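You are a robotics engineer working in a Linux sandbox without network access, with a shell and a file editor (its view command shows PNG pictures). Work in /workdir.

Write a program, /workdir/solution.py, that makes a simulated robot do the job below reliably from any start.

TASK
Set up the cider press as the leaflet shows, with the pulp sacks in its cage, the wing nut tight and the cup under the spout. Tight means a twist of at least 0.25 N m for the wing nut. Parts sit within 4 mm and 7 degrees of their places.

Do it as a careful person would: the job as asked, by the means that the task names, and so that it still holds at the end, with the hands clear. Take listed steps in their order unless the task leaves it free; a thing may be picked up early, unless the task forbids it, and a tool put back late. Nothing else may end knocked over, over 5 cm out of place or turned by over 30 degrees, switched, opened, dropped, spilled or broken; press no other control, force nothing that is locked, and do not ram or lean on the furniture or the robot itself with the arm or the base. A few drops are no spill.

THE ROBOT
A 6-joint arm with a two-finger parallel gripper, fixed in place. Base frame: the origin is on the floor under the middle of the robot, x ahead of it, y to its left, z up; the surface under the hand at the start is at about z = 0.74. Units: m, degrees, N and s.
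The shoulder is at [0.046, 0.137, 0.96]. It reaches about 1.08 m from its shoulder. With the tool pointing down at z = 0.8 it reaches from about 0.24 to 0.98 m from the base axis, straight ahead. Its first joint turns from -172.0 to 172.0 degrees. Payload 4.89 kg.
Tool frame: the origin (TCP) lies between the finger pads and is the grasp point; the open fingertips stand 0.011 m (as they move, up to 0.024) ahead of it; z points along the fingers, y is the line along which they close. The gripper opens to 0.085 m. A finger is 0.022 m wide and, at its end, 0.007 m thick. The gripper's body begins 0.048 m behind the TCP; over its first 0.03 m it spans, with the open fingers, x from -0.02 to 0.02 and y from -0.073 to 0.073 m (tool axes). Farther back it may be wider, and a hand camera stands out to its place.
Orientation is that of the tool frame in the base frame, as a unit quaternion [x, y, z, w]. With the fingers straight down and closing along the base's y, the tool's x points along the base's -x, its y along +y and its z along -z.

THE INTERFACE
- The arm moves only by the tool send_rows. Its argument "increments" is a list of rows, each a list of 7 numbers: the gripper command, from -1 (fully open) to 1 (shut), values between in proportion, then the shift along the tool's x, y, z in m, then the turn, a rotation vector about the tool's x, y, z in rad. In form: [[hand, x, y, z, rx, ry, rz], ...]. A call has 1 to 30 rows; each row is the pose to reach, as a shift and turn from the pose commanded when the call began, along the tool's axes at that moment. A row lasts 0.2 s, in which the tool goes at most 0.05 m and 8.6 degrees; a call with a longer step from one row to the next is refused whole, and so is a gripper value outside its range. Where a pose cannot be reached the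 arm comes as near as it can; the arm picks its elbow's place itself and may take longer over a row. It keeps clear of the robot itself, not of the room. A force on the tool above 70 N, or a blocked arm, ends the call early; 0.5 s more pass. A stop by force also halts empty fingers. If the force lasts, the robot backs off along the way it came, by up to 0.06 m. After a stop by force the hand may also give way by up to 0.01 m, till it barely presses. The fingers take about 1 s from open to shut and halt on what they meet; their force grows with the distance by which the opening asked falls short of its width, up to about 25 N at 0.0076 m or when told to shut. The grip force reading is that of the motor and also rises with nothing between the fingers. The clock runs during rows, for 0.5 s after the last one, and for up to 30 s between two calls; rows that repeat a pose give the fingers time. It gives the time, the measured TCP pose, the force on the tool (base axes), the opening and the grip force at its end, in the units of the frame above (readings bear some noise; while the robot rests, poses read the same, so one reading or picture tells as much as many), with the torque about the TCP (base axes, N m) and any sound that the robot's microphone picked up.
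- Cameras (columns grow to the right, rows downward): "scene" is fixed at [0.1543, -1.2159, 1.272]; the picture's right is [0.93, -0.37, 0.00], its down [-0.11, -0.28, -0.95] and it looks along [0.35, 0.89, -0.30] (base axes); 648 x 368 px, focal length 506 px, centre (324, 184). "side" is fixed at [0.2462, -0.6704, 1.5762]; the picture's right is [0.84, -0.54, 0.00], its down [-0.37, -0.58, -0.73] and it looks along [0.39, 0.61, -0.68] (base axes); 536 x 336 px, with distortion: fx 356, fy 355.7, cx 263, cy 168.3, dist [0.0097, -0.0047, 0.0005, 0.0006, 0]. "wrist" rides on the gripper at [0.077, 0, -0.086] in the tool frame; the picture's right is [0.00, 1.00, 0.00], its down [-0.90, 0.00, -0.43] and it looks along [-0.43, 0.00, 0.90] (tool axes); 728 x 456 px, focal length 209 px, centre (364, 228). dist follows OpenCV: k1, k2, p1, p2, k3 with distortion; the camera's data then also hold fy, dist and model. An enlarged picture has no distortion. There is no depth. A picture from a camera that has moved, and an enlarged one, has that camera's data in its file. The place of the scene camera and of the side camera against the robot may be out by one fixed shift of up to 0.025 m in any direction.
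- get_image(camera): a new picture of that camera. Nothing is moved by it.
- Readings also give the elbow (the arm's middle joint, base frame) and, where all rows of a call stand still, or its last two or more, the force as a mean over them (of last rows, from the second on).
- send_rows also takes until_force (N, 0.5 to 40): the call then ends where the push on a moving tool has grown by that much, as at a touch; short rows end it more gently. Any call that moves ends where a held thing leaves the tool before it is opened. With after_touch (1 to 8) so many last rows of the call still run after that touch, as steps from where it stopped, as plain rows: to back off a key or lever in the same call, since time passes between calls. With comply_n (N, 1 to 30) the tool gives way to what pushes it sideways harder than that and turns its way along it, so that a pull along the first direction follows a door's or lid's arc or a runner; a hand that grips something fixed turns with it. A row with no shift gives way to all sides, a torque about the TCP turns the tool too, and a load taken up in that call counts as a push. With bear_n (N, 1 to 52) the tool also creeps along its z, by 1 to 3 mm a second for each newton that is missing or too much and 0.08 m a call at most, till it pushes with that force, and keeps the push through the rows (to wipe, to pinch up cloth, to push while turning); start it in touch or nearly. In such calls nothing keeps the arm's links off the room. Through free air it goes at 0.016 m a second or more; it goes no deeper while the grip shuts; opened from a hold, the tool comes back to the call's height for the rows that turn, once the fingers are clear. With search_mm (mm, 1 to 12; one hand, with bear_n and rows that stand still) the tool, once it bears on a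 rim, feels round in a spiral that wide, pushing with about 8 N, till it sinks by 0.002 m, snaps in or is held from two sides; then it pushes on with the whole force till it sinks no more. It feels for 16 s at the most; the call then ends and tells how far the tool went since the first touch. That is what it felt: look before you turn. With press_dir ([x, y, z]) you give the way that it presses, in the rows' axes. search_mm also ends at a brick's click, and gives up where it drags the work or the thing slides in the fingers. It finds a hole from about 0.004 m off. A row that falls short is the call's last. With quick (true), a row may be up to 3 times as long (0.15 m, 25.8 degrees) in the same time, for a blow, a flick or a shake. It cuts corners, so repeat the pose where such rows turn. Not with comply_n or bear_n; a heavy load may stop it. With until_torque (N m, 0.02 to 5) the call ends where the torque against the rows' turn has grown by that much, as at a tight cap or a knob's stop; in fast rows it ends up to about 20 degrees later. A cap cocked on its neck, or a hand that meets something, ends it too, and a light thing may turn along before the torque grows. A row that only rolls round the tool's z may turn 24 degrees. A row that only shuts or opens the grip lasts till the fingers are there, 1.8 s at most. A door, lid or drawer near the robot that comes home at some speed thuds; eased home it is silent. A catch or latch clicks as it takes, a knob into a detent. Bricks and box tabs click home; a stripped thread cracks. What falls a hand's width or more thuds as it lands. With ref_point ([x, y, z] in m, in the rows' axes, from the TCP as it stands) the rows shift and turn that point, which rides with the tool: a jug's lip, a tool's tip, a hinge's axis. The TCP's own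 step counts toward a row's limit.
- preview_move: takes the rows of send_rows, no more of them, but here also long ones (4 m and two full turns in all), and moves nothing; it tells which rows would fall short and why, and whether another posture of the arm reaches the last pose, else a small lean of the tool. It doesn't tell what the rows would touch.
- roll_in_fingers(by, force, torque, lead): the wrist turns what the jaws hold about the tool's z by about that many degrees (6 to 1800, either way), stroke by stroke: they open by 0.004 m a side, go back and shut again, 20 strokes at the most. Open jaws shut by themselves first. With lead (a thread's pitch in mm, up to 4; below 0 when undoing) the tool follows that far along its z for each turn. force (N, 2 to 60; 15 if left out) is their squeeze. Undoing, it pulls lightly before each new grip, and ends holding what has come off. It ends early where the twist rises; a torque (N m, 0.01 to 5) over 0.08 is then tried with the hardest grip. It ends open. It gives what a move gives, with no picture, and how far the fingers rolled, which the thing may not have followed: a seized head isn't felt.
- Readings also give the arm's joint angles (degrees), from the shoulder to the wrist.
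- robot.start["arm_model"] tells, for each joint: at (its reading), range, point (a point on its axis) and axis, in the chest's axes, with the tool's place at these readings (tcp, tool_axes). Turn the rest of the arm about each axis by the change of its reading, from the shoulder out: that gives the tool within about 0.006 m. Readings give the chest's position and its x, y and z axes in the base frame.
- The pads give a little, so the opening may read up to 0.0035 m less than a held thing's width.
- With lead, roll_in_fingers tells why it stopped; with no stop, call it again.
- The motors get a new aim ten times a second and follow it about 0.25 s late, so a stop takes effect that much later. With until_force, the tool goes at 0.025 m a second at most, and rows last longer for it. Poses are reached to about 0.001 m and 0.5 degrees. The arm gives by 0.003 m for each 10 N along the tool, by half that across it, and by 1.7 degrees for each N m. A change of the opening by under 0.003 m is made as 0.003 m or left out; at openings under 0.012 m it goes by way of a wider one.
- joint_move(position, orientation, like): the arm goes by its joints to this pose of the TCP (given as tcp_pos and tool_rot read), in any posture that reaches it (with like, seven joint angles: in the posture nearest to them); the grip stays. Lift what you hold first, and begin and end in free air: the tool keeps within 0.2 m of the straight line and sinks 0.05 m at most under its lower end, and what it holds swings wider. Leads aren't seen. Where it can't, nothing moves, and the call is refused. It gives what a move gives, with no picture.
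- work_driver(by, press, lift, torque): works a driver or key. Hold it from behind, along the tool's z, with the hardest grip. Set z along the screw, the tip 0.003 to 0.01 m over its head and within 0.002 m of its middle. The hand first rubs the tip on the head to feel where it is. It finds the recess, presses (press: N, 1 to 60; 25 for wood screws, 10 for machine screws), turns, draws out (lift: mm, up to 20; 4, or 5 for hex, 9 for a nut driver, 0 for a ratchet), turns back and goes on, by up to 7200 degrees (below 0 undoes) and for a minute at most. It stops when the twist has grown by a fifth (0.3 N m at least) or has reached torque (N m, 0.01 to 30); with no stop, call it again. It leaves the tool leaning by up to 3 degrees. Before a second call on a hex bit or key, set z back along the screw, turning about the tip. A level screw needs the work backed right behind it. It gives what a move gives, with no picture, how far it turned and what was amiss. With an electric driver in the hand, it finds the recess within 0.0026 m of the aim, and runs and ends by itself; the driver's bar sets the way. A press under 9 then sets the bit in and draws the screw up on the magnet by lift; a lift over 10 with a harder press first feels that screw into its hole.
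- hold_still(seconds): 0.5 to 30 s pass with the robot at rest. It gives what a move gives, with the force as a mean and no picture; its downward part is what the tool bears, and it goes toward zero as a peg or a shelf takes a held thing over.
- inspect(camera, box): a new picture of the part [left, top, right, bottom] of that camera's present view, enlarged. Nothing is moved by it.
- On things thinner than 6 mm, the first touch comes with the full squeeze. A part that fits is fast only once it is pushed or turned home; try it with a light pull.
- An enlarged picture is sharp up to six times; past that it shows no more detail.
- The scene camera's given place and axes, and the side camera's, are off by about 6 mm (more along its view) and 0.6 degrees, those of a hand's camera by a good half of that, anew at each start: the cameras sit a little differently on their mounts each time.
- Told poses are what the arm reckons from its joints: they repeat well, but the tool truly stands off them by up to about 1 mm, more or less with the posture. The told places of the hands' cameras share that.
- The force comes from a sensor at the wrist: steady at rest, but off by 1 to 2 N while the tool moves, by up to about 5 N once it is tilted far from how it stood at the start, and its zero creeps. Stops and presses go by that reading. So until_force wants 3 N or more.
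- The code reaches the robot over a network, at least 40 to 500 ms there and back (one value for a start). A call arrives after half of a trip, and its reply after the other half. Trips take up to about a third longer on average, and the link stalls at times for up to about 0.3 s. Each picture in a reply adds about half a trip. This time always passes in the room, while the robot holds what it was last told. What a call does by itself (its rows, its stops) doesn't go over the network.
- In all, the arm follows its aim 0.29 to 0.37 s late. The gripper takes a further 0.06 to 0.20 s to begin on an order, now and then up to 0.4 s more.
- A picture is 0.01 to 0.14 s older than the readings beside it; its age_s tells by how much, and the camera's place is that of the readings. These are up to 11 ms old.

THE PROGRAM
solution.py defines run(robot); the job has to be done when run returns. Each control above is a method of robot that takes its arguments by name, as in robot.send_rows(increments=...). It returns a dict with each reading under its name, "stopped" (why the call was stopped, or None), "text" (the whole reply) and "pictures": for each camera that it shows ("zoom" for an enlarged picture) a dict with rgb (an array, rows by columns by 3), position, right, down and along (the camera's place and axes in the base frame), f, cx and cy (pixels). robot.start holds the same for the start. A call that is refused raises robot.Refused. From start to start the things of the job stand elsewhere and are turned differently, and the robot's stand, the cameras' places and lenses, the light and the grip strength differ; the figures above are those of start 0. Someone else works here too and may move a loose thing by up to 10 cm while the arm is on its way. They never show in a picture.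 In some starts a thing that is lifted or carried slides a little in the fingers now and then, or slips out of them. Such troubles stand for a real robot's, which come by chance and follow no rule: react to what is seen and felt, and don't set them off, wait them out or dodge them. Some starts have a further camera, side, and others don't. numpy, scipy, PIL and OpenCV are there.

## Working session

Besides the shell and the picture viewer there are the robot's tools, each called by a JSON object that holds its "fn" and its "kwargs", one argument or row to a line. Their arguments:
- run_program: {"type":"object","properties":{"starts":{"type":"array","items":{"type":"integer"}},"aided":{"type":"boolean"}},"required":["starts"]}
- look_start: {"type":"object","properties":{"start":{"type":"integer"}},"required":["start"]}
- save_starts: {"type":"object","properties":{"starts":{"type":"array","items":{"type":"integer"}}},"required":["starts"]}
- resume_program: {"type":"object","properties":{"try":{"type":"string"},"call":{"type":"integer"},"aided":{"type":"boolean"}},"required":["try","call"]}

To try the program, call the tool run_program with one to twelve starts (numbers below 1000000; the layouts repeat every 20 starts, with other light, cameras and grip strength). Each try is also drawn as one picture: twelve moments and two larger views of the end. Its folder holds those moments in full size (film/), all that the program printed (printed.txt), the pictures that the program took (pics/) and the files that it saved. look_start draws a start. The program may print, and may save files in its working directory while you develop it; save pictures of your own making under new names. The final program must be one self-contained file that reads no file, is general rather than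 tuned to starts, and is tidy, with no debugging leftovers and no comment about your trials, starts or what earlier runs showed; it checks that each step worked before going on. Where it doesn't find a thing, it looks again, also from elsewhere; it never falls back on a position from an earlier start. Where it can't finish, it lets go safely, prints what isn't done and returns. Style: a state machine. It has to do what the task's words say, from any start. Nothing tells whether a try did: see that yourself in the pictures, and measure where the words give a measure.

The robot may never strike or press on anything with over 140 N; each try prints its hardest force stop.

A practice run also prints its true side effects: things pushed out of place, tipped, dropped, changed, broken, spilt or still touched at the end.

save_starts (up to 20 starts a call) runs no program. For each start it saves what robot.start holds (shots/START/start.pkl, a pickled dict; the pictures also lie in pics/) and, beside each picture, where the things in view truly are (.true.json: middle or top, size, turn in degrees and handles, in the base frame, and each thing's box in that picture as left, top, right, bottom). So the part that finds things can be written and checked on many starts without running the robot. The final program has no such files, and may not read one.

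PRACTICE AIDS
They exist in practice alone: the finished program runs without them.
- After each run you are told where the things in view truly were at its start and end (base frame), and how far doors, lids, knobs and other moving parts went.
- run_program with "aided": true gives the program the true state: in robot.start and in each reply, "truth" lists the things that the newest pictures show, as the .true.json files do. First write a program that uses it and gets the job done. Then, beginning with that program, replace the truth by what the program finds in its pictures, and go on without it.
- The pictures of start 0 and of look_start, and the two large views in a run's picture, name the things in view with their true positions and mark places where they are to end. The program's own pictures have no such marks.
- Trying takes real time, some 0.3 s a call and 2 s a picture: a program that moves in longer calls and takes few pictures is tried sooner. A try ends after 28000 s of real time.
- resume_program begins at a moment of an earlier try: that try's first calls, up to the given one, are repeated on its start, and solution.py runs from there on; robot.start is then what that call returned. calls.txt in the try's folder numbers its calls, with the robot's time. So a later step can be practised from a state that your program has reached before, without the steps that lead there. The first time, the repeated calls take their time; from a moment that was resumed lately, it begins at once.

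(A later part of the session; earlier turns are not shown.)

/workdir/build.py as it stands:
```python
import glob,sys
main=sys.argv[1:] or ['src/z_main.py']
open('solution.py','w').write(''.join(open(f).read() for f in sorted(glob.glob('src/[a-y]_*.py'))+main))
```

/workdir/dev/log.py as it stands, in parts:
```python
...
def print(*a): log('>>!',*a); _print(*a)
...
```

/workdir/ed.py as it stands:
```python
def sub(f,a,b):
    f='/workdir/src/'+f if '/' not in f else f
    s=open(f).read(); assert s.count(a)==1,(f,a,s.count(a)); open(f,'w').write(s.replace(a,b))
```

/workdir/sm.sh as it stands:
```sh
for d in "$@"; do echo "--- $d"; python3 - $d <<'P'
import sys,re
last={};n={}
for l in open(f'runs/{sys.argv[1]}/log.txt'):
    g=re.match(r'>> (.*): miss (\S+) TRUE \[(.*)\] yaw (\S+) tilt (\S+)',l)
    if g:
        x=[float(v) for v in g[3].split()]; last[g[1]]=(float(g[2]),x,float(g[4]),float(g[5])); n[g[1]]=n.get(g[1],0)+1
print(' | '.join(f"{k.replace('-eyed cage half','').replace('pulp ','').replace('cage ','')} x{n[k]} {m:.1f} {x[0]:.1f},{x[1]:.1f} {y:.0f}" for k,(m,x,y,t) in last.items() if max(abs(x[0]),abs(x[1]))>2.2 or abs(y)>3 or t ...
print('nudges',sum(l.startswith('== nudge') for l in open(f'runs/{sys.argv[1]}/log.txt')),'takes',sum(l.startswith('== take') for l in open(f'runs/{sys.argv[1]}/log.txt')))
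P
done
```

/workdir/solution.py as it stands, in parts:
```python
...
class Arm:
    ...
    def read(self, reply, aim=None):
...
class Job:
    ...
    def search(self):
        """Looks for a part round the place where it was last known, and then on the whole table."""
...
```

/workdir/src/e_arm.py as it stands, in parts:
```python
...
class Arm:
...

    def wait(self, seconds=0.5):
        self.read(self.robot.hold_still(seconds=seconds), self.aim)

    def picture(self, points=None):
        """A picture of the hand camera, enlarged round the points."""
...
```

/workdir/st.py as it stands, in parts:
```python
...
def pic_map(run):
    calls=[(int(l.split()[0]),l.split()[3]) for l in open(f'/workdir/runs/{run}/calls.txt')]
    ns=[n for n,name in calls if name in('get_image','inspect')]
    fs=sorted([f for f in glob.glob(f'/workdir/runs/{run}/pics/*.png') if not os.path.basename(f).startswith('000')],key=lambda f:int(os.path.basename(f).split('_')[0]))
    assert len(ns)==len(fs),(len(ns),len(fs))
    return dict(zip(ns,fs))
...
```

{"fn": "run_program", "kwargs": {
  "starts": [96,98,84,88,91,97],
  "aided": true
}}

```text
start 96: the program ran to its end; ended at 1499 s after 885 calls; force stops 0; side effects: none; picture: runs/038_start96/film.png
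truly, at the start (base frame, m): cider press stand middle [0.7, -0.005, 0.863], turned -90.0 degrees; drain disc middle [0.779, -0.222, 0.764], turned 94.0 degrees; spindle sleeve middle [0.763, 0.206, 0.794], turned -67.0 degrees; low eyed cage half middle [0.812, 0.353, 0.802], turned -88.0 degrees; high eyed cage half middle [0.695, 0.348, 0.802], turned -88.0 degrees; cage pin middle [0.85, 0.173, 0.798], turned -88.0 degrees; apple pulp sack middle [0.521, 0.438, 0.783], turned -32.0 degrees; half moon plank middle [0.664, -0.212, 0.767], turned -90.0 degrees; pressing block middle [0.584, -0.212, 0.765], turned 0.0 degrees; cage pin middle [0.8, 0.171, 0.798], turned -88.0 degrees; apple pulp sack middle [0.578, 0.194, 0.787], turned -110.0 degrees; half moon plank middle [0.664, -0.378, 0.767], turned -90.0 degrees; pressing block middle [0.544, -0.41, 0.753], turned 180.0 degrees; thrust plate middle [0.828, -0.409, 0.763], turned 110.0 degrees; cider cup middle [0.689, 0.207, 0.776], turned -81.0 degrees; wing nut middle [0.74, -0.38, 0.768], turned -90.0 degrees
truly, at the end (base frame, m): cider press stand middle [0.7, -0.005, 0.863], turned -90.0 degrees; drain disc middle [0.733, -0.005, 0.842], turned 92.0 degrees; spindle sleeve middle [0.733, -0.005, 0.896], turned -97.0 degrees; low eyed cage half middle [0.765, -0.005, 0.88], turned -90.0 degrees; high eyed cage half middle [0.697, -0.004, 0.88], turned 90.0 degrees; cage pin middle [0.731, 0.083, 0.898], turned -179.0 degrees; apple pulp sack middle [0.696, -0.005, 0.873], turned 87.0 degrees; half moon plank middle [0.764, -0.006, 0.923], turned -90.0 degrees; pressing block middle [0.73, 0.021, 0.935], turned 90.0 degrees; cage pin middle [0.731, -0.091, 0.898], turned 1.0 degrees; apple pulp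 sack middle [0.772, -0.004, 0.873], turned -89.0 degrees; half moon plank middle [0.7, -0.005, 0.923], turned 90.0 degrees; pressing block middle [0.732, -0.031, 0.935], turned -90.0 degrees; thrust plate middle [0.732, -0.005, 0.959], turned 140.0 degrees; cider cup middle [0.605, -0.005, 0.781], turned -109.0 degrees; wing nut middle [0.732, -0.005, 0.986], turned -96.0 degrees
far pulp sack: the part has been moved
The press is set up.

start 98: the program ran to its end; ended at 1774 s after 941 calls; force stops 0; side effects: none; picture: runs/038_start98/film.png
truly, at the start (base frame, m): cider press stand middle [0.7, -0.005, 0.863], turned -90.0 degrees; drain disc middle [0.805, -0.21, 0.764], turned -90.0 degrees; spindle sleeve middle [0.778, 0.204, 0.794], turned 42.0 degrees; low eyed cage half middle [0.819, 0.34, 0.802], turned -90.0 degrees; high eyed cage half middle [0.68, 0.397, 0.802], turned 99.0 degrees; cage pin middle [0.85, 0.158, 0.798], turned -90.0 degrees; apple pulp sack middle [0.498, 0.462, 0.763], turned 56.0 degrees; half moon plank middle [0.664, -0.212, 0.767], turned -90.0 degrees; pressing block middle [0.584, -0.212, 0.765], turned 0.0 degrees; cage pin middle [0.799, 0.158, 0.798], turned -90.0 degrees; apple pulp sack middle [0.542, 0.177, 0.784], turned -29.0 degrees; half moon plank middle [0.655, -0.353, 0.767], turned -90.0 degrees; pressing block middle [0.511, -0.317, 0.753], turned 113.0 degrees; thrust plate middle [0.83, -0.38, 0.763], turned -90.0 degrees; cider cup middle [0.675, 0.16, 0.776], turned -90.0 degrees; wing nut middle [0.74, -0.38, 0.768], turned -90.0 degrees
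truly, at the end (base frame, m): cider press stand middle [0.701, -0.006, 0.863], turned -90.0 degrees; drain disc middle [0.732, -0.005, 0.842], turned -81.0 degrees; spindle sleeve middle [0.732, -0.005, 0.896], turned 64.0 degrees; low eyed cage half middle [0.768, -0.005, 0.88], turned -90.0 degrees; high eyed cage half middle [0.699, -0.005, 0.88], turned 90.0 degrees; cage pin middle [0.733, 0.082, 0.898], turned -179.0 degrees; apple pulp sack middle [0.694, -0.005, 0.873], turned 91.0 degrees; half moon plank middle [0.764, -0.004, 0.923], turned -90.0 degrees; pressing block middle [0.732, 0.022, 0.935], turned 91.0 degrees; cage pin middle [0.733, -0.091, 0.898], turned -7.0 degrees; apple pulp sack middle [0.769, -0.006, 0.873], turned -90.0 degrees; half moon plank middle [0.699, -0.005, 0.923], turned 90.0 degrees; pressing block middle [0.732, -0.031, 0.935], turned 90.0 degrees; thrust plate middle [0.732, -0.006, 0.959], turned -67.0 degrees; cider cup middle [0.604, -0.006, 0.781], turned -89.0 degrees; wing nut middle [0.733, -0.006, 0.986], turned -118.0 degrees
near pulp sack: the part has slipped out of the fingers
near plank: the part has slipped out of the fingers
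near plank: the part has slipped out of the fingers
The press is set up.

start 84: the program ran to its end; ended at 1292 s after 743 calls; force stops 0; side effects: none; picture: runs/038_start84/film.png
truly, at the start (base frame, m): cider press stand middle [0.65, 0.095, 0.863], turned -90.0 degrees; drain disc middle [0.755, -0.11, 0.764], turned -90.0 degrees; spindle sleeve middle [0.712, 0.28, 0.794], turned 2.0 degrees; low eyed cage half middle [0.769, 0.44, 0.802], turned -90.0 degrees; high eyed cage half middle [0.652, 0.44, 0.802], turned -90.0 degrees; cage pin middle [0.8, 0.258, 0.798], turned -90.0 degrees; apple pulp sack middle [0.484, 0.484, 0.775], turned 85.0 degrees; half moon plank middle [0.614, -0.112, 0.767], turned -90.0 degrees; pressing block middle [0.534, -0.112, 0.765], turned 0.0 degrees; cage pin middle [0.75, 0.258, 0.798], turned -90.0 degrees; apple pulp sack middle [0.524, 0.324, 0.787], turned -176.0 degrees; half moon plank middle [0.614, -0.278, 0.767], turned -90.0 degrees; pressing block middle [0.492, -0.281, 0.762], turned 124.0 degrees; thrust plate middle [0.78, -0.28, 0.763], turned -90.0 degrees; cider cup middle [0.625, 0.26, 0.776], turned -90.0 degrees; wing nut middle [0.69, -0.28, 0.768], turned -90.0 degrees
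truly, at the end (base frame, m): cider press stand middle [0.58, 0.096, 0.863], turned -90.0 degrees; drain disc middle [0.613, 0.097, 0.842], turned -89.0 degrees; spindle sleeve middle [0.613, 0.096, 0.896], turned -27.0 degrees; low eyed cage half middle [0.646, 0.096, 0.88], turned -90.0 degrees; high eyed cage half middle [0.578, 0.097, 0.88], turned 90.0 degrees; cage pin middle [0.612, 0.184, 0.898], turned 179.0 degrees; apple pulp sack middle [0.575, 0.098, 0.873], turned 86.0 degrees; half moon plank middle [0.58, 0.097, 0.923], turned 90.0 degrees; pressing block middle [0.611, 0.071, 0.935], turned 90.0 degrees; cage pin middle [0.612, 0.01, 0.898], turned 0.0 degrees; apple pulp sack middle [0.651, 0.098, 0.873], turned -90.0 degrees; half moon plank middle [0.644, 0.097, 0.923], turned -90.0 degrees; pressing block middle [0.612, 0.124, 0.935], turned -90.0 degrees; thrust plate middle [0.611, 0.097, 0.959], turned -60.0 degrees; cider cup middle [0.482, 0.096, 0.781], turned -61.0 degrees; wing nut middle [0.612, 0.096, 0.986], turned -101.0 degrees
drain disc: the pictures do not agree on where the stand is
The press is set up.

start 88: the program ran to its end; ended at 1541 s after 722 calls; force stops 0; side effects: none; picture: runs/038_start88/film.png
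truly, at the start (base frame, m): cider press stand middle [0.602, -0.001, 0.863], turned -89.0 degrees; drain disc middle [0.705, -0.21, 0.764], turned -90.0 degrees; spindle sleeve middle [0.671, 0.218, 0.794], turned -83.0 degrees; low eyed cage half middle [0.719, 0.34, 0.802], turned -90.0 degrees; high eyed cage half middle [0.602, 0.34, 0.802], turned -90.0 degrees; cage pin middle [0.749, 0.158, 0.798], turned -90.0 degrees; apple pulp sack middle [0.475, 0.421, 0.787], turned 13.0 degrees; half moon plank middle [0.564, -0.212, 0.767], turned -90.0 degrees; pressing block middle [0.484, -0.212, 0.765], turned 0.0 degrees; cage pin middle [0.699, 0.158, 0.798], turned -90.0 degrees; apple pulp sack middle [0.43, 0.23, 0.783], turned -27.0 degrees; half moon plank middle [0.561, -0.362, 0.767], turned 98.0 degrees; pressing block middle [0.492, -0.351, 0.765], turned 176.0 degrees; thrust plate middle [0.73, -0.38, 0.763], turned -90.0 degrees; cider cup middle [0.589, 0.172, 0.776], turned 70.0 degrees; wing nut middle [0.644, -0.338, 0.768], turned -71.0 degrees
truly, at the end (base frame, m): cider press stand middle [0.602, -0.001, 0.863], turned -89.0 degrees; drain disc middle [0.632, 0.0, 0.842], turned -86.0 degrees; spindle sleeve middle [0.633, 0.0, 0.896], turned -110.0 degrees; low eyed cage half middle [0.668, 0.001, 0.88], turned -88.0 degrees; high eyed cage half middle [0.6, -0.001, 0.88], turned 91.0 degrees; cage pin middle [0.632, 0.086, 0.898], turned -179.0 degrees; apple pulp sack middle [0.672, 0.0, 0.873], turned -89.0 degrees; half moon plank middle [0.601, -0.001, 0.923], turned 91.0 degrees; pressing block middle [0.632, 0.026, 0.935], turned 92.0 degrees; cage pin middle [0.636, -0.087, 0.898], turned 1.0 degrees; apple pulp sack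 middle [0.594, -0.001, 0.873], turned 93.0 degrees; half moon plank middle [0.666, 0.0, 0.923], turned -89.0 degrees; pressing block middle [0.634, -0.028, 0.935], turned -89.0 degrees; thrust plate middle [0.633, -0.001, 0.959], turned -58.0 degrees; cider cup middle [0.505, -0.003, 0.781], turned 72.0 degrees; wing nut middle [0.634, 0.0, 0.986], turned -68.0 degrees
The press is set up.

start 91: the program ran to its end; ended at 1540 s after 877 calls; force stops 0; side effects: none; picture: runs/038_start91/film.png
truly, at the start (base frame, m): cider press stand middle [0.6, 0.145, 0.863], turned -90.0 degrees; drain disc middle [0.705, -0.06, 0.764], turned -90.0 degrees; spindle sleeve middle [0.728, 0.352, 0.794], turned -15.0 degrees; low eyed cage half middle [0.719, 0.49, 0.802], turned -90.0 degrees; high eyed cage half middle [0.608, 0.536, 0.802], turned -92.0 degrees; cage pin middle [0.75, 0.308, 0.798], turned -90.0 degrees; apple pulp sack middle [0.463, 0.536, 0.787], turned 128.0 degrees; half moon plank middle [0.564, -0.062, 0.767], turned -90.0 degrees; pressing block middle [0.484, -0.062, 0.765], turned 0.0 degrees; cage pin middle [0.7, 0.308, 0.798], turned -90.0 degrees; apple pulp sack middle [0.497, 0.373, 0.787], turned -90.0 degrees; half moon plank middle [0.564, -0.228, 0.767], turned -90.0 degrees; pressing block middle [0.385, -0.118, 0.753], turned -88.0 degrees; thrust plate middle [0.731, -0.28, 0.763], turned -65.0 degrees; cider cup middle [0.575, 0.31, 0.776], turned -90.0 degrees; wing nut middle [0.64, -0.23, 0.768], turned -90.0 degrees
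truly, at the end (base frame, m): cider press stand middle [0.6, 0.145, 0.863], turned -90.0 degrees; drain disc middle [0.632, 0.144, 0.842], turned -60.0 degrees; spindle sleeve middle [0.632, 0.145, 0.896], turned -52.0 degrees; low eyed cage half middle [0.666, 0.144, 0.88], turned -91.0 degrees; high eyed cage half middle [0.599, 0.145, 0.88], turned 90.0 degrees; cage pin middle [0.632, 0.058, 0.898], turned 1.0 degrees; apple pulp sack middle [0.672, 0.145, 0.873], turned -90.0 degrees; half moon plank middle [0.6, 0.145, 0.923], turned 90.0 degrees; pressing block middle [0.631, 0.119, 0.935], turned 90.0 degrees; cage pin middle [0.633, 0.232, 0.898], turned 180.0 degrees; apple pulp sack middle [0.594, 0.143, 0.873], turned 90.0 degrees; half moon plank middle [0.664, 0.145, 0.923], turned -90.0 degrees; pressing block middle [0.631, 0.171, 0.935], turned -91.0 degrees; thrust plate middle [0.633, 0.145, 0.959], turned -37.0 degrees; cider cup middle [0.503, 0.145, 0.781], turned -90.0 degrees; wing nut middle [0.632, 0.145, 0.986], turned -97.0 degrees
drain disc: the part has slipped out of the fingers
drain disc: the part has slipped out of the fingers
The press is set up.

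start 97: the program ran to its end; ended at 1493 s after 782 calls; force stops 0; side effects: none; picture: runs/038_start97/film.png
truly, at the start (base frame, m): cider press stand middle [0.603, 0.046, 0.863], turned -88.0 degrees; drain disc middle [0.705, -0.16, 0.764], turned -90.0 degrees; spindle sleeve middle [0.66, 0.251, 0.794], turned 1.0 degrees; low eyed cage half middle [0.719, 0.39, 0.802], turned -90.0 degrees; high eyed cage half middle [0.602, 0.39, 0.802], turned -90.0 degrees; cage pin middle [0.75, 0.208, 0.798], turned -90.0 degrees; apple pulp sack middle [0.412, 0.443, 0.775], turned -21.0 degrees; half moon plank middle [0.564, -0.162, 0.767], turned -90.0 degrees; pressing block middle [0.484, -0.162, 0.765], turned 0.0 degrees; cage pin middle [0.7, 0.208, 0.798], turned -90.0 degrees; apple pulp sack middle [0.405, 0.268, 0.763], turned -99.0 degrees; half moon plank middle [0.514, -0.32, 0.767], turned 56.0 degrees; pressing block middle [0.401, -0.352, 0.753], turned 147.0 degrees; thrust plate middle [0.729, -0.301, 0.763], turned -100.0 degrees; cider cup middle [0.575, 0.21, 0.776], turned -90.0 degrees; wing nut middle [0.63, -0.384, 0.768], turned 93.0 degrees
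truly, at the end (base frame, m): cider press stand middle [0.602, 0.046, 0.863], turned -88.0 degrees; drain disc middle [0.635, 0.047, 0.842], turned -88.0 degrees; spindle sleeve middle [0.634, 0.047, 0.896], turned -22.0 degrees; low eyed cage half middle [0.668, 0.048, 0.88], turned -89.0 degrees; high eyed cage half middle [0.599, 0.047, 0.88], turned 92.0 degrees; cage pin middle [0.636, -0.039, 0.898], turned 1.0 degrees; apple pulp sack middle [0.674, 0.048, 0.873], turned -88.0 degrees; half moon plank middle [0.603, 0.046, 0.923], turned 92.0 degrees; pressing block middle [0.634, 0.073, 0.935], turned 92.0 degrees; cage pin middle [0.631, 0.135, 0.898], turned -177.0 degrees; apple pulp sack middle [0.597, 0.045, 0.873], turned 93.0 degrees; half moon plank middle [0.667, 0.048, 0.923], turned -88.0 degrees; pressing block middle [0.636, 0.021, 0.935], turned -88.0 degrees; thrust plate middle [0.634, 0.047, 0.959], turned -68.0 degrees; cider cup middle [0.504, 0.043, 0.781], turned -88.0 degrees; wing nut middle [0.634, 0.047, 0.986], turned 84.0 degrees
The press is set up.
```

```bash
cd /workdir; sh sm.sh 038_start96 038_start98 038_start84 038_start88 038_start91 038_start97 | tr '\n' ' ' | sed 's/--- /\n/g'; echo; python3 build.py; python3 - <<'E'
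import ast,re,collections
src=open('solution.py').read(); t=ast.parse(src)
defs=[n.name for n in ast.walk(t) if isinstance(n,(ast.FunctionDef,ast.ClassDef))]
consts=[x.id for n in t.body if isinstance(n,ast.Assign) for tg in n.targets for x in ast.walk(tg) if isinstance(x,ast.Name)]
imps=[a.asname or a.name for n in t.body if isinstance(n,(ast.Import,ast.ImportFrom)) for a in n.names]
attrs={n.attr for n in ast.walk(t) if isinstance(n,ast.Attribute) and isinstance(n.ctx,ast.Store)}
loads={n.attr for n in ast.walk(t) if isinstance(n,ast.Attribute) and isinstance(n.ctx,ast.Load)}
print('unused:',[d for d in set(defs+consts+imps) if len(re.findall(r'\b'+d+r'\b',src))<2 and not d.startswith('__')],attrs-loads)
print(len(src.split('\n')),'lines; longest',max(map(len,src.split('\n'))))
print([l.strip() for l in src.split('\n') if re.search(r'open\(|truth|pickle|imwrite|print\(|trial|\bruns?\b.*#|debug',l)])
E
```

```text
038_start96 high x14 0.4 -2.5,1.0 0 | near sack x4 0.7 1.7,-0.0 -3 | left block x2 0.4 -2.5,-0.4 0 nudges 3 takes 20 
038_start98 far sack x4 0.5 -2.7,0.0 -1 nudges 3 takes 20 
038_start84 near sack x1 0.6 0.7,2.0 -4 nudges 1 takes 15 
038_start88 near sack x1 0.4 -2.3,0.1 2 nudges 1 takes 15 
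038_start91  nudges 2 takes 20 
038_start97 high x8 0.5 -3.5,1.1 0 nudges 2 takes 17 
unused: ['wait'] set()
2108 lines; longest 120
["print(f'{self.step.name}: {trouble}')", "print('Not done: ' + '; '.join(undone) if undone else 'The press is set up.')"]
```

```bash
cd /workdir && python3 - <<'E'
from ed import sub
sub('e_arm.py','''    def wait(self, seconds=0.5):
        self.read(self.robot.hold_still(seconds=seconds), self.aim)

''','')
E
python3 build.py && python3 -c "
ns={}; exec(compile(open('solution.py').read(),'s','exec'),ns); print('ok',ns['run'])"; md5sum solution.py; cp solution.py final_039.py
cat > ev.py <<'E'
"""Reads 'name: end truth text' lines and prints the worst distances from the seats (mm) and turns (deg)."""
import re,sys,numpy as np
SEAT={'disc':[(0,0,842,None)],'sleeve':[(0,0,896,None)],'plate':[(0,0,959,None)],'nut':[(0,0,986,None)],'cup':[(-129.4,0,781,None)],
'low':[(34,0,880,0)],'high':[(-34,0,880,180)],'pin':[(0,86.8,898,None),(0,-86.8,898,None)],'sack':[(38.2,0,873,0),(-38.2,0,873,180)],
'plank':[(32.2,0,923,0),(-32.2,0,923,180)],'block':[(0,26.4,935,0),(0,-26.4,935,0)]}
ORDER='stand disc sleeve low high pin sack plank block pin sack plank block plate cup nut'.split()
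for line in sys.stdin:
    if not line.strip(): continue
    name,rest=line.split(':',1); v=np.array([[float(x) for x in p.split()] for p in rest.split(';')]); assert len(v)==16
    a=np.radians(v[0,3]+90); R=np.array([[np.cos(a),-np.sin(a)],[np.sin(a),np.cos(a)]]); o=v[0,:2]+R@(32,0); out=[]
    for k,p in zip(ORDER[1:],v[1:]):
        q=np.r_[R.T@(p[:2]-o),p[2]]; s=min(SEAT[k],key=lambda s:np.linalg.norm(q-s[:3]))
        per=180 if k=='block' else 360
        out.append((np.linalg.norm(q-s[:3]),0 if s[3] is None else abs((p[3]-v[0,3]-s[3]+per/2)%per-per/2),k))
    print(name,'worst',*[f'{k} {d:.1f}mm' for d,_,k in sorted(out)[::-1][:3]],'| turn',*[f'{k} {t:.0f}' for _,t,k in sorted(out,key=lambda x:-x[1])[:1]])
E
```

```text
ok <function run at 0x7f386415dee0>
4d08b6cf31d4c0364313076dfb23e24c  solution.py
```

{"fn": "run_program", "kwargs": {
  "starts": [100,103,105,109,112,113],
  "aided": false
}}

```text
start 100: the program ran to its end; ended at 1701 s after 848 calls; force stops 0; side effects: none; picture: runs/039_start100/film.png
truly, at the start (base frame, m): cider press stand middle [0.661, 0.045, 0.863], turned -91.0 degrees; drain disc middle [0.755, -0.161, 0.764], turned -90.0 degrees; spindle sleeve middle [0.707, 0.276, 0.794], turned 112.0 degrees; low eyed cage half middle [0.754, 0.404, 0.802], turned -87.0 degrees; high eyed cage half middle [0.637, 0.398, 0.802], turned -87.0 degrees; cage pin middle [0.794, 0.224, 0.798], turned -87.0 degrees; apple pulp sack middle [0.448, 0.426, 0.78], turned 3.0 degrees; half moon plank middle [0.613, -0.162, 0.767], turned -90.0 degrees; pressing block middle [0.534, -0.162, 0.765], turned 0.0 degrees; cage pin middle [0.744, 0.221, 0.798], turned -87.0 degrees; apple pulp sack middle [0.435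, 0.212, 0.763], turned -65.0 degrees; half moon plank middle [0.613, -0.328, 0.767], turned -90.0 degrees; pressing block middle [0.486, -0.294, 0.76], turned -36.0 degrees; thrust plate middle [0.772, -0.427, 0.759], turned -54.0 degrees; cider cup middle [0.633, 0.236, 0.776], turned 19.0 degrees; wing nut middle [0.68, -0.381, 0.768], turned 91.0 degrees
truly, at the end (base frame, m): cider press stand middle [0.661, 0.045, 0.863], turned -92.0 degrees; drain disc middle [0.694, 0.044, 0.842], turned -59.0 degrees; spindle sleeve middle [0.693, 0.044, 0.896], turned 81.0 degrees; low eyed cage half middle [0.726, 0.044, 0.88], turned -92.0 degrees; high eyed cage half middle [0.659, 0.045, 0.88], turned 88.0 degrees; cage pin middle [0.69, -0.043, 0.898], turned 4.0 degrees; apple pulp sack middle [0.732, 0.043, 0.873], turned -93.0 degrees; half moon plank middle [0.725, 0.043, 0.923], turned -92.0 degrees; pressing block middle [0.694, 0.07, 0.935], turned 88.0 degrees; cage pin middle [0.696, 0.131, 0.898], turned -178.0 degrees; apple pulp sack middle [0.655, 0.045, 0.873], turned 88.0 degrees; half moon plank middle [0.661, 0.045, 0.923], turned 88.0 degrees; pressing block middle [0.691, 0.017, 0.935], turned -92.0 degrees; thrust plate middle [0.692, 0.044, 0.959], turned -27.0 degrees; cider cup middle [0.564, 0.049, 0.781], turned -13.0 degrees; wing nut middle [0.693, 0.044, 0.986], turned 85.0 degrees
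The press is set up.

start 103: the program ran to its end; ended at 689 s after 462 calls; force stops 0; side effects: none; picture: runs/039_start103/film.png
truly, at the start (base frame, m): cider press stand middle [0.6, 0.145, 0.863], turned -90.0 degrees; drain disc middle [0.705, -0.06, 0.764], turned -90.0 degrees; spindle sleeve middle [0.677, 0.451, 0.794], turned 23.0 degrees; low eyed cage half middle [0.762, 0.541, 0.8], turned 178.0 degrees; high eyed cage half middle [0.602, 0.49, 0.802], turned -90.0 degrees; cage pin middle [0.749, 0.308, 0.798], turned -90.0 degrees; apple pulp sack middle [0.47, 0.554, 0.787], turned 57.0 degrees; half moon plank middle [0.564, -0.062, 0.767], turned -90.0 degrees; pressing block middle [0.484, -0.062, 0.765], turned 0.0 degrees; cage pin middle [0.699, 0.308, 0.798], turned -90.0 degrees; apple pulp sack middle [0.476, 0.321, 0.787], turned -80.0 degrees; half moon plank middle [0.552, -0.27, 0.767], turned 69.0 degrees; pressing block middle [0.424, -0.134, 0.753], turned 18.0 degrees; thrust plate middle [0.73, -0.23, 0.763], turned -90.0 degrees; cider cup middle [0.575, 0.31, 0.776], turned -90.0 degrees; wing nut middle [0.638, -0.274, 0.768], turned -85.0 degrees
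truly, at the end (base frame, m): cider press stand middle [0.6, 0.145, 0.863], turned -90.0 degrees; drain disc middle [0.632, 0.145, 0.842], turned -89.0 degrees; spindle sleeve middle [0.631, 0.145, 0.896], turned -8.0 degrees; low eyed cage half middle [0.665, 0.144, 0.88], turned -90.0 degrees; high eyed cage half middle [0.597, 0.146, 0.88], turned 91.0 degrees; cage pin middle [0.681, 0.256, 0.761], turned -72.0 degrees; apple pulp sack middle [0.47, 0.554, 0.787], turned 57.0 degrees; half moon plank middle [0.564, -0.062, 0.767], turned -90.0 degrees; pressing block middle [0.484, -0.062, 0.765], turned 0.0 degrees; cage pin middle [0.63, 0.233, 0.898], turned 179.0 degrees; apple pulp sack middle [0.476, 0.321, 0.787], turned -80.0 degrees; half moon plank middle [0.552, -0.27, 0.767], turned 69.0 degrees; pressing block middle [0.424, -0.134, 0.753], turned 18.0 degrees; thrust plate middle [0.73, -0.23, 0.763], turned -90.0 degrees; cider cup middle [0.575, 0.31, 0.776], turned -90.0 degrees; wing nut middle [0.638, -0.274, 0.768], turned -85.0 degrees
left cage pin: the part has slipped out of the fingers
Not done: the right cage pin is not in place; the far pulp sack is not in place; the near pulp sack is not in place; the far plank is not in place; the near plank is not in place; the left block is not in place; the right block is not in place; the thrust plate is not in place; the wing nut is not in place; the cup is not in place; the wing nut is not tight

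start 105: the program ran to its end; ended at 1417 s after 792 calls; force stops 0; side effects: none; picture: runs/039_start105/film.png
truly, at the start (base frame, m): cider press stand middle [0.6, 0.095, 0.863], turned -90.0 degrees; drain disc middle [0.703, -0.132, 0.764], turned -168.0 degrees; spindle sleeve middle [0.698, 0.344, 0.794], turned -1.0 degrees; low eyed cage half middle [0.725, 0.499, 0.802], turned 107.0 degrees; high eyed cage half middle [0.588, 0.439, 0.802], turned -85.0 degrees; cage pin middle [0.751, 0.271, 0.798], turned -85.0 degrees; apple pulp sack middle [0.41, 0.427, 0.782], turned -29.0 degrees; half moon plank middle [0.564, -0.112, 0.767], turned -90.0 degrees; pressing block middle [0.484, -0.112, 0.765], turned 0.0 degrees; cage pin middle [0.701, 0.267, 0.798], turned -85.0 degrees; apple pulp sack middle [0.387, 0.329, 0.763], turned 57.0 degrees; half moon plank middle [0.564, -0.278, 0.767], turned -90.0 degrees; pressing block middle [0.471, -0.359, 0.764], turned -153.0 degrees; thrust plate middle [0.722, -0.373, 0.759], turned -112.0 degrees; cider cup middle [0.582, 0.265, 0.776], turned -123.0 degrees; wing nut middle [0.64, -0.28, 0.768], turned -90.0 degrees
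truly, at the end (base frame, m): cider press stand middle [0.6, 0.095, 0.863], turned -90.0 degrees; drain disc middle [0.632, 0.094, 0.842], turned -149.0 degrees; spindle sleeve middle [0.633, 0.095, 0.896], turned -38.0 degrees; low eyed cage half middle [0.666, 0.095, 0.88], turned -90.0 degrees; high eyed cage half middle [0.599, 0.095, 0.88], turned 91.0 degrees; cage pin middle [0.631, 0.182, 0.898], turned -173.0 degrees; apple pulp sack middle [0.67, 0.094, 0.873], turned -90.0 degrees; half moon plank middle [0.6, 0.095, 0.923], turned 90.0 degrees; pressing block middle [0.632, 0.122, 0.935], turned 90.0 degrees; cage pin middle [0.633, 0.008, 0.898], turned 5.0 degrees; apple pulp sack middle [0.594, 0.093, 0.873], turned 90.0 degrees; half moon plank middle [0.665, 0.096, 0.923], turned -90.0 degrees; pressing block middle [0.632, 0.069, 0.935], turned -90.0 degrees; thrust plate middle [0.633, 0.095, 0.959], turned -81.0 degrees; cider cup middle [0.503, 0.095, 0.781], turned -122.0 degrees; wing nut middle [0.632, 0.095, 0.986], turned -93.0 degrees
high-eyed cage half: the part has been moved
The press is set up.

start 109: the program ran to its end; ended at 1459 s after 857 calls; force stops 0; side effects: none; picture: runs/039_start109/film.png
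truly, at the start (base frame, m): cider press stand middle [0.65, 0.095, 0.863], turned -90.0 degrees; drain disc middle [0.755, -0.11, 0.764], turned -90.0 degrees; spindle sleeve middle [0.763, 0.309, 0.794], turned 10.0 degrees; low eyed cage half middle [0.775, 0.432, 0.802], turned -93.0 degrees; high eyed cage half middle [0.658, 0.438, 0.802], turned -93.0 degrees; cage pin middle [0.797, 0.249, 0.798], turned -93.0 degrees; apple pulp sack middle [0.472, 0.565, 0.763], turned -116.0 degrees; half moon plank middle [0.614, -0.112, 0.767], turned -90.0 degrees; pressing block middle [0.534, -0.112, 0.765], turned 0.0 degrees; cage pin middle [0.747, 0.252, 0.798], turned -93.0 degrees; apple pulp sack middle [0.547, 0.326, 0.787], turned -93.0 degrees; half moon plank middle [0.614, -0.278, 0.767], turned -90.0 degrees; pressing block middle [0.44, -0.216, 0.753], turned -18.0 degrees; thrust plate middle [0.772, -0.244, 0.763], turned -111.0 degrees; cider cup middle [0.677, 0.29, 0.776], turned -23.0 degrees; wing nut middle [0.69, -0.28, 0.768], turned -90.0 degrees
truly, at the end (base frame, m): cider press stand middle [0.651, 0.095, 0.863], turned -90.0 degrees; drain disc middle [0.683, 0.094, 0.842], turned -60.0 degrees; spindle sleeve middle [0.683, 0.095, 0.896], turned -19.0 degrees; low eyed cage half middle [0.717, 0.095, 0.88], turned -90.0 degrees; high eyed cage half middle [0.65, 0.096, 0.88], turned 90.0 degrees; cage pin middle [0.683, 0.008, 0.898], turned -5.0 degrees; apple pulp sack middle [0.645, 0.095, 0.873], turned 89.0 degrees; half moon plank middle [0.715, 0.096, 0.923], turned -90.0 degrees; pressing block middle [0.682, 0.122, 0.935], turned 89.0 degrees; cage pin middle [0.684, 0.182, 0.898], turned 166.0 degrees; apple pulp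 sack middle [0.721, 0.095, 0.873], turned -90.0 degrees; half moon plank middle [0.65, 0.095, 0.923], turned 89.0 degrees; pressing block middle [0.683, 0.069, 0.935], turned 90.0 degrees; thrust plate middle [0.683, 0.095, 0.959], turned -81.0 degrees; cider cup middle [0.553, 0.097, 0.781], turned -53.0 degrees; wing nut middle [0.683, 0.095, 0.986], turned -98.0 degrees
spindle sleeve: the part catches on its way down
The press is set up.

start 112: the program ran to its end; ended at 1523 s after 843 calls; force stops 0; side effects: none; picture: runs/039_start112/film.png
truly, at the start (base frame, m): cider press stand middle [0.614, 0.101, 0.863], turned -93.0 degrees; drain disc middle [0.705, -0.11, 0.764], turned -90.0 degrees; spindle sleeve middle [0.715, 0.328, 0.794], turned 175.0 degrees; low eyed cage half middle [0.718, 0.457, 0.802], turned -87.0 degrees; high eyed cage half middle [0.601, 0.452, 0.802], turned -87.0 degrees; cage pin middle [0.757, 0.278, 0.798], turned -87.0 degrees; apple pulp sack middle [0.466, 0.551, 0.787], turned -35.0 degrees; half moon plank middle [0.564, -0.112, 0.767], turned -90.0 degrees; pressing block middle [0.484, -0.112, 0.765], turned 0.0 degrees; cage pin middle [0.707, 0.275, 0.798], turned -87.0 degrees; apple pulp sack middle [0.481, 0.29, 0.787], turned 178.0 degrees; half moon plank middle [0.564, -0.278, 0.767], turned -90.0 degrees; pressing block middle [0.412, -0.336, 0.753], turned -153.0 degrees; thrust plate middle [0.73, -0.28, 0.763], turned -90.0 degrees; cider cup middle [0.598, 0.301, 0.776], turned 177.0 degrees; wing nut middle [0.64, -0.28, 0.768], turned -90.0 degrees
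truly, at the end (base frame, m): cider press stand middle [0.614, 0.101, 0.863], turned -93.0 degrees; drain disc middle [0.646, 0.1, 0.842], turned -61.0 degrees; spindle sleeve middle [0.646, 0.1, 0.896], turned 130.0 degrees; low eyed cage half middle [0.68, 0.098, 0.88], turned -93.0 degrees; high eyed cage half middle [0.612, 0.102, 0.88], turned 87.0 degrees; cage pin middle [0.641, 0.013, 0.898], turned -2.0 degrees; apple pulp sack middle [0.684, 0.099, 0.873], turned -89.0 degrees; half moon plank middle [0.613, 0.101, 0.923], turned 87.0 degrees; pressing block middle [0.647, 0.126, 0.935], turned 86.0 degrees; cage pin middle [0.651, 0.187, 0.898], turned -174.0 degrees; apple pulp sack middle [0.608, 0.104, 0.873], turned 84.0 degrees; half moon plank middle [0.678, 0.099, 0.923], turned -93.0 degrees; pressing block middle [0.644, 0.074, 0.935], turned -93.0 degrees; thrust plate middle [0.646, 0.1, 0.959], turned -62.0 degrees; cider cup middle [0.518, 0.105, 0.781], turned 141.0 degrees; wing nut middle [0.646, 0.099, 0.986], turned -102.0 degrees
right block: the part has slipped out of the fingers
The press is set up.

start 113: the program ran to its end; ended at 2445 s after 1433 calls; force stops 0; side effects: none; picture: runs/039_start113/film.png
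truly, at the start (base frame, m): cider press stand middle [0.75, -0.005, 0.863], turned -90.0 degrees; drain disc middle [0.832, -0.191, 0.764], turned 5.0 degrees; spindle sleeve middle [0.672, 0.243, 0.794], turned -179.0 degrees; low eyed cage half middle [0.869, 0.34, 0.802], turned -90.0 degrees; high eyed cage half middle [0.752, 0.34, 0.802], turned -90.0 degrees; cage pin middle [0.9, 0.158, 0.798], turned -90.0 degrees; apple pulp sack middle [0.569, 0.398, 0.775], turned -58.0 degrees; half moon plank middle [0.714, -0.212, 0.767], turned -90.0 degrees; pressing block middle [0.634, -0.212, 0.765], turned 0.0 degrees; cage pin middle [0.849, 0.158, 0.798], turned -90.0 degrees; apple pulp sack middle [0.577, 0.179, 0.782], turned -156.0 degrees; half moon plank middle [0.714, -0.378, 0.767], turned -90.0 degrees; pressing block middle [0.556, -0.349, 0.753], turned -131.0 degrees; thrust plate middle [0.876, -0.462, 0.762], turned -53.0 degrees; cider cup middle [0.724, 0.176, 0.776], turned -159.0 degrees; wing nut middle [0.779, -0.33, 0.768], turned 86.0 degrees
truly, at the end (base frame, m): cider press stand middle [0.752, -0.006, 0.863], turned -89.0 degrees; drain disc middle [0.785, -0.006, 0.842], turned 6.0 degrees; spindle sleeve middle [0.785, -0.005, 0.896], turned 125.0 degrees; low eyed cage half middle [0.818, -0.005, 0.88], turned -89.0 degrees; high eyed cage half middle [0.751, -0.006, 0.88], turned 91.0 degrees; cage pin middle [0.784, 0.082, 0.898], turned 178.0 degrees; apple pulp sack middle [0.745, -0.006, 0.873], turned 88.0 degrees; half moon plank middle [0.815, -0.005, 0.923], turned -89.0 degrees; pressing block middle [0.785, 0.021, 0.935], turned 92.0 degrees; cage pin middle [0.786, -0.092, 0.898], turned 10.0 degrees; apple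 pulp sack middle [0.822, -0.006, 0.873], turned -88.0 degrees; half moon plank middle [0.752, -0.008, 0.923], turned 91.0 degrees; pressing block middle [0.785, -0.033, 0.935], turned 91.0 degrees; thrust plate middle [0.785, -0.006, 0.959], turned -21.0 degrees; cider cup middle [0.655, -0.009, 0.781], turned 178.0 degrees; wing nut middle [0.784, -0.005, 0.986], turned 83.0 degrees
near pulp sack: the part has slipped out of the fingers
far plank: the part has been moved
left block: the hand has no room to set the part down
left block: the hand has no room to set the part down
left block: the hand has no room to set the part down
left block: the part has slipped out of the fingers
left block: the part has slipped out of the fingers
left block: the hand has no room to set the part down
left block: the hand has no room to set the part down
left block: the hand has no room to set the part down
left block: the hand has no room to set the part down
right block: the hand has no room to set the part down
right block: the hand has no room to set the part down
The press is set up.
```

```bash
cd /workdir; cat runs/039_start103/printed.txt | cut -c1-100; ls runs/039_start103/pics/*.png | wc -l; ls runs/039_start103/film; sed -n '1,3p' runs/039_start103/calls.txt; python3 - <<'E'
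exec(open('st.py').read())
m=pic_map('039_start103'); ks=sorted(m); print(ks[-62:])
ims=[cv2.resize(cv2.imread(m[k]),(485,304)) for k in ks[-3:]]+[cv2.resize(cv2.imread(m[k]),(485,304)) for k in ks[-9:-6]]
cv2.imwrite('v/a.png',np.vstack([np.hstack(ims[:3]),np.hstack(ims[3:])]))
E
```

```text
left cage pin: the part has slipped out of the fingers
Not done: the right cage pin is not in place; the far pulp sack is not in place; the near pulp sack 
137
00_0s.png
01_21s.png
02_48s.png
03_104s.png
04_136s.png
05_170s.png
06_220s.png
07_281s.png
08_357s.png
09_472s.png
10_585s.png
11_689s.png
1 1.6 s send_rows
2 3.5 s send_rows
3 3.6 s get_image
[279, 282, 285, 288, 291, 294, 297, 300, 303, 306, 309, 312, 315, 318, 321, 324, 327, 330, 333, 336, 339, 342, 345, 348, 351, 354, 357, 360, 363, 366, 369, 372, 375, 378, 381, 384, 387, 390, 393, 396, 399, 402, 405, 408, 411, 414, 417, 420, 423, 426, 429, 432, 435, 438, 441, 444, 447, 450, 453, 456, 459, 462]
```

View /workdir/v/a.png

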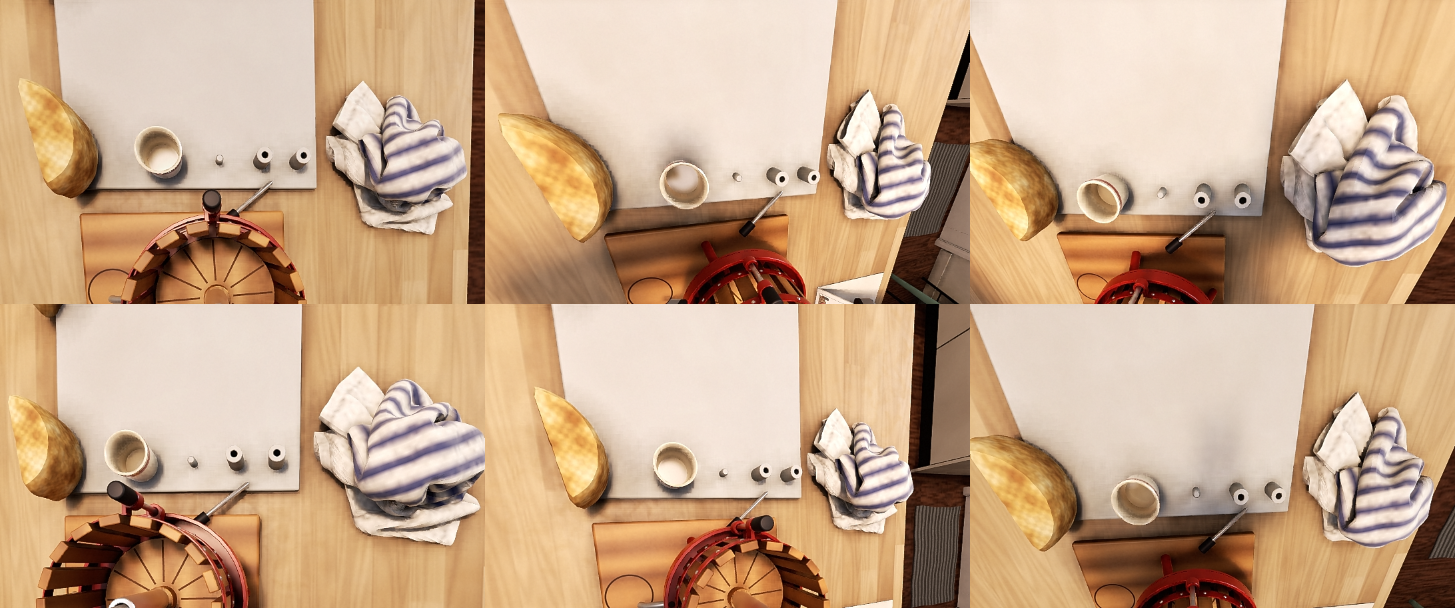

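```bash
cd /workdir; wc -l src/*.py solution.py; cat build.py | head -60; cat st.py
```

```text
    87 src/a_head.py
   123 src/b_solid.py
    36 src/c_hand.py
    97 src/c_models.py
   194 src/d_vision.py
   162 src/e_arm.py
   128 src/f_world.py
   245 src/g_find.py
   196 src/g_plan.py
   201 src/h_steps.py
   635 src/z_main.py
  2104 solution.py
  4208 total
import glob,sys
main=sys.argv[1:] or ['src/z_main.py']
open('solution.py','w').write(''.join(open(f).read() for f in sorted(glob.glob('src/[a-y]_*.py'))+main))
"""load a saved state offline: job=load('023_start45',438)"""
import glob,subprocess,sys,os
_src="".join(open(f).read() for f in sorted(glob.glob("/workdir/src/[a-y]_*.py"))+["/workdir/src/z_main.py","/workdir/dev/common.py","/workdir/dev/log.py"]).replace("open('log.txt', 'w')","open('/dev/null','w')")
exec(compile(_src,"devsrc","exec"))
def load(run,n,name=''):
    f=sorted(glob.glob(f'/workdir/runs/{run}/state_{n:04d}_{name}*.pkl'))[-1]
    class U(pickle.Unpickler):
        def persistent_load(self,p): return globals()[p[1]] if p[0]=='class' else SHAPES[p[1]] if p[0]=='shape' else None
    name,n,d,start=U(open(f,'rb')).load()
    job=Job.__new__(Job); job.__dict__.update(d); [setattr(t,'grasps_tried',getattr(t,'grasps_tried',[])) for t in job.world.things]; return job
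import re
from PIL import Image
def pic_map(run):
    calls=[(int(l.split()[0]),l.split()[3]) for l in open(f'/workdir/runs/{run}/calls.txt')]
    ns=[n for n,name in calls if name in('get_image','inspect')]
    fs=sorted([f for f in glob.glob(f'/workdir/runs/{run}/pics/*.png') if not os.path.basename(f).startswith('000')],key=lambda f:int(os.path.basename(f).split('_')[0]))
    assert len(ns)==len(fs),(len(ns),len(fs))
    return dict(zip(ns,fs))
def view_of(f,mount,opening=WIDEST):
    d=json.load(open(f[:-4]+'.json')); d=d.get('camera',d) if isinstance(d.get('camera',d),dict) else d
    d['rgb']=np.array(Image.open(f).convert('RGB')); return View(d,opening,mount)
def views_before(run,n,count,mount):
    m=pic_map(run); return [view_of(m[k],mount) for k in sorted(m) if k<=n][-count:] if 0 else [view_of(m[k],mount) for k in [k for k in sorted(m) if k<=n][-count:]]
print=_print
```

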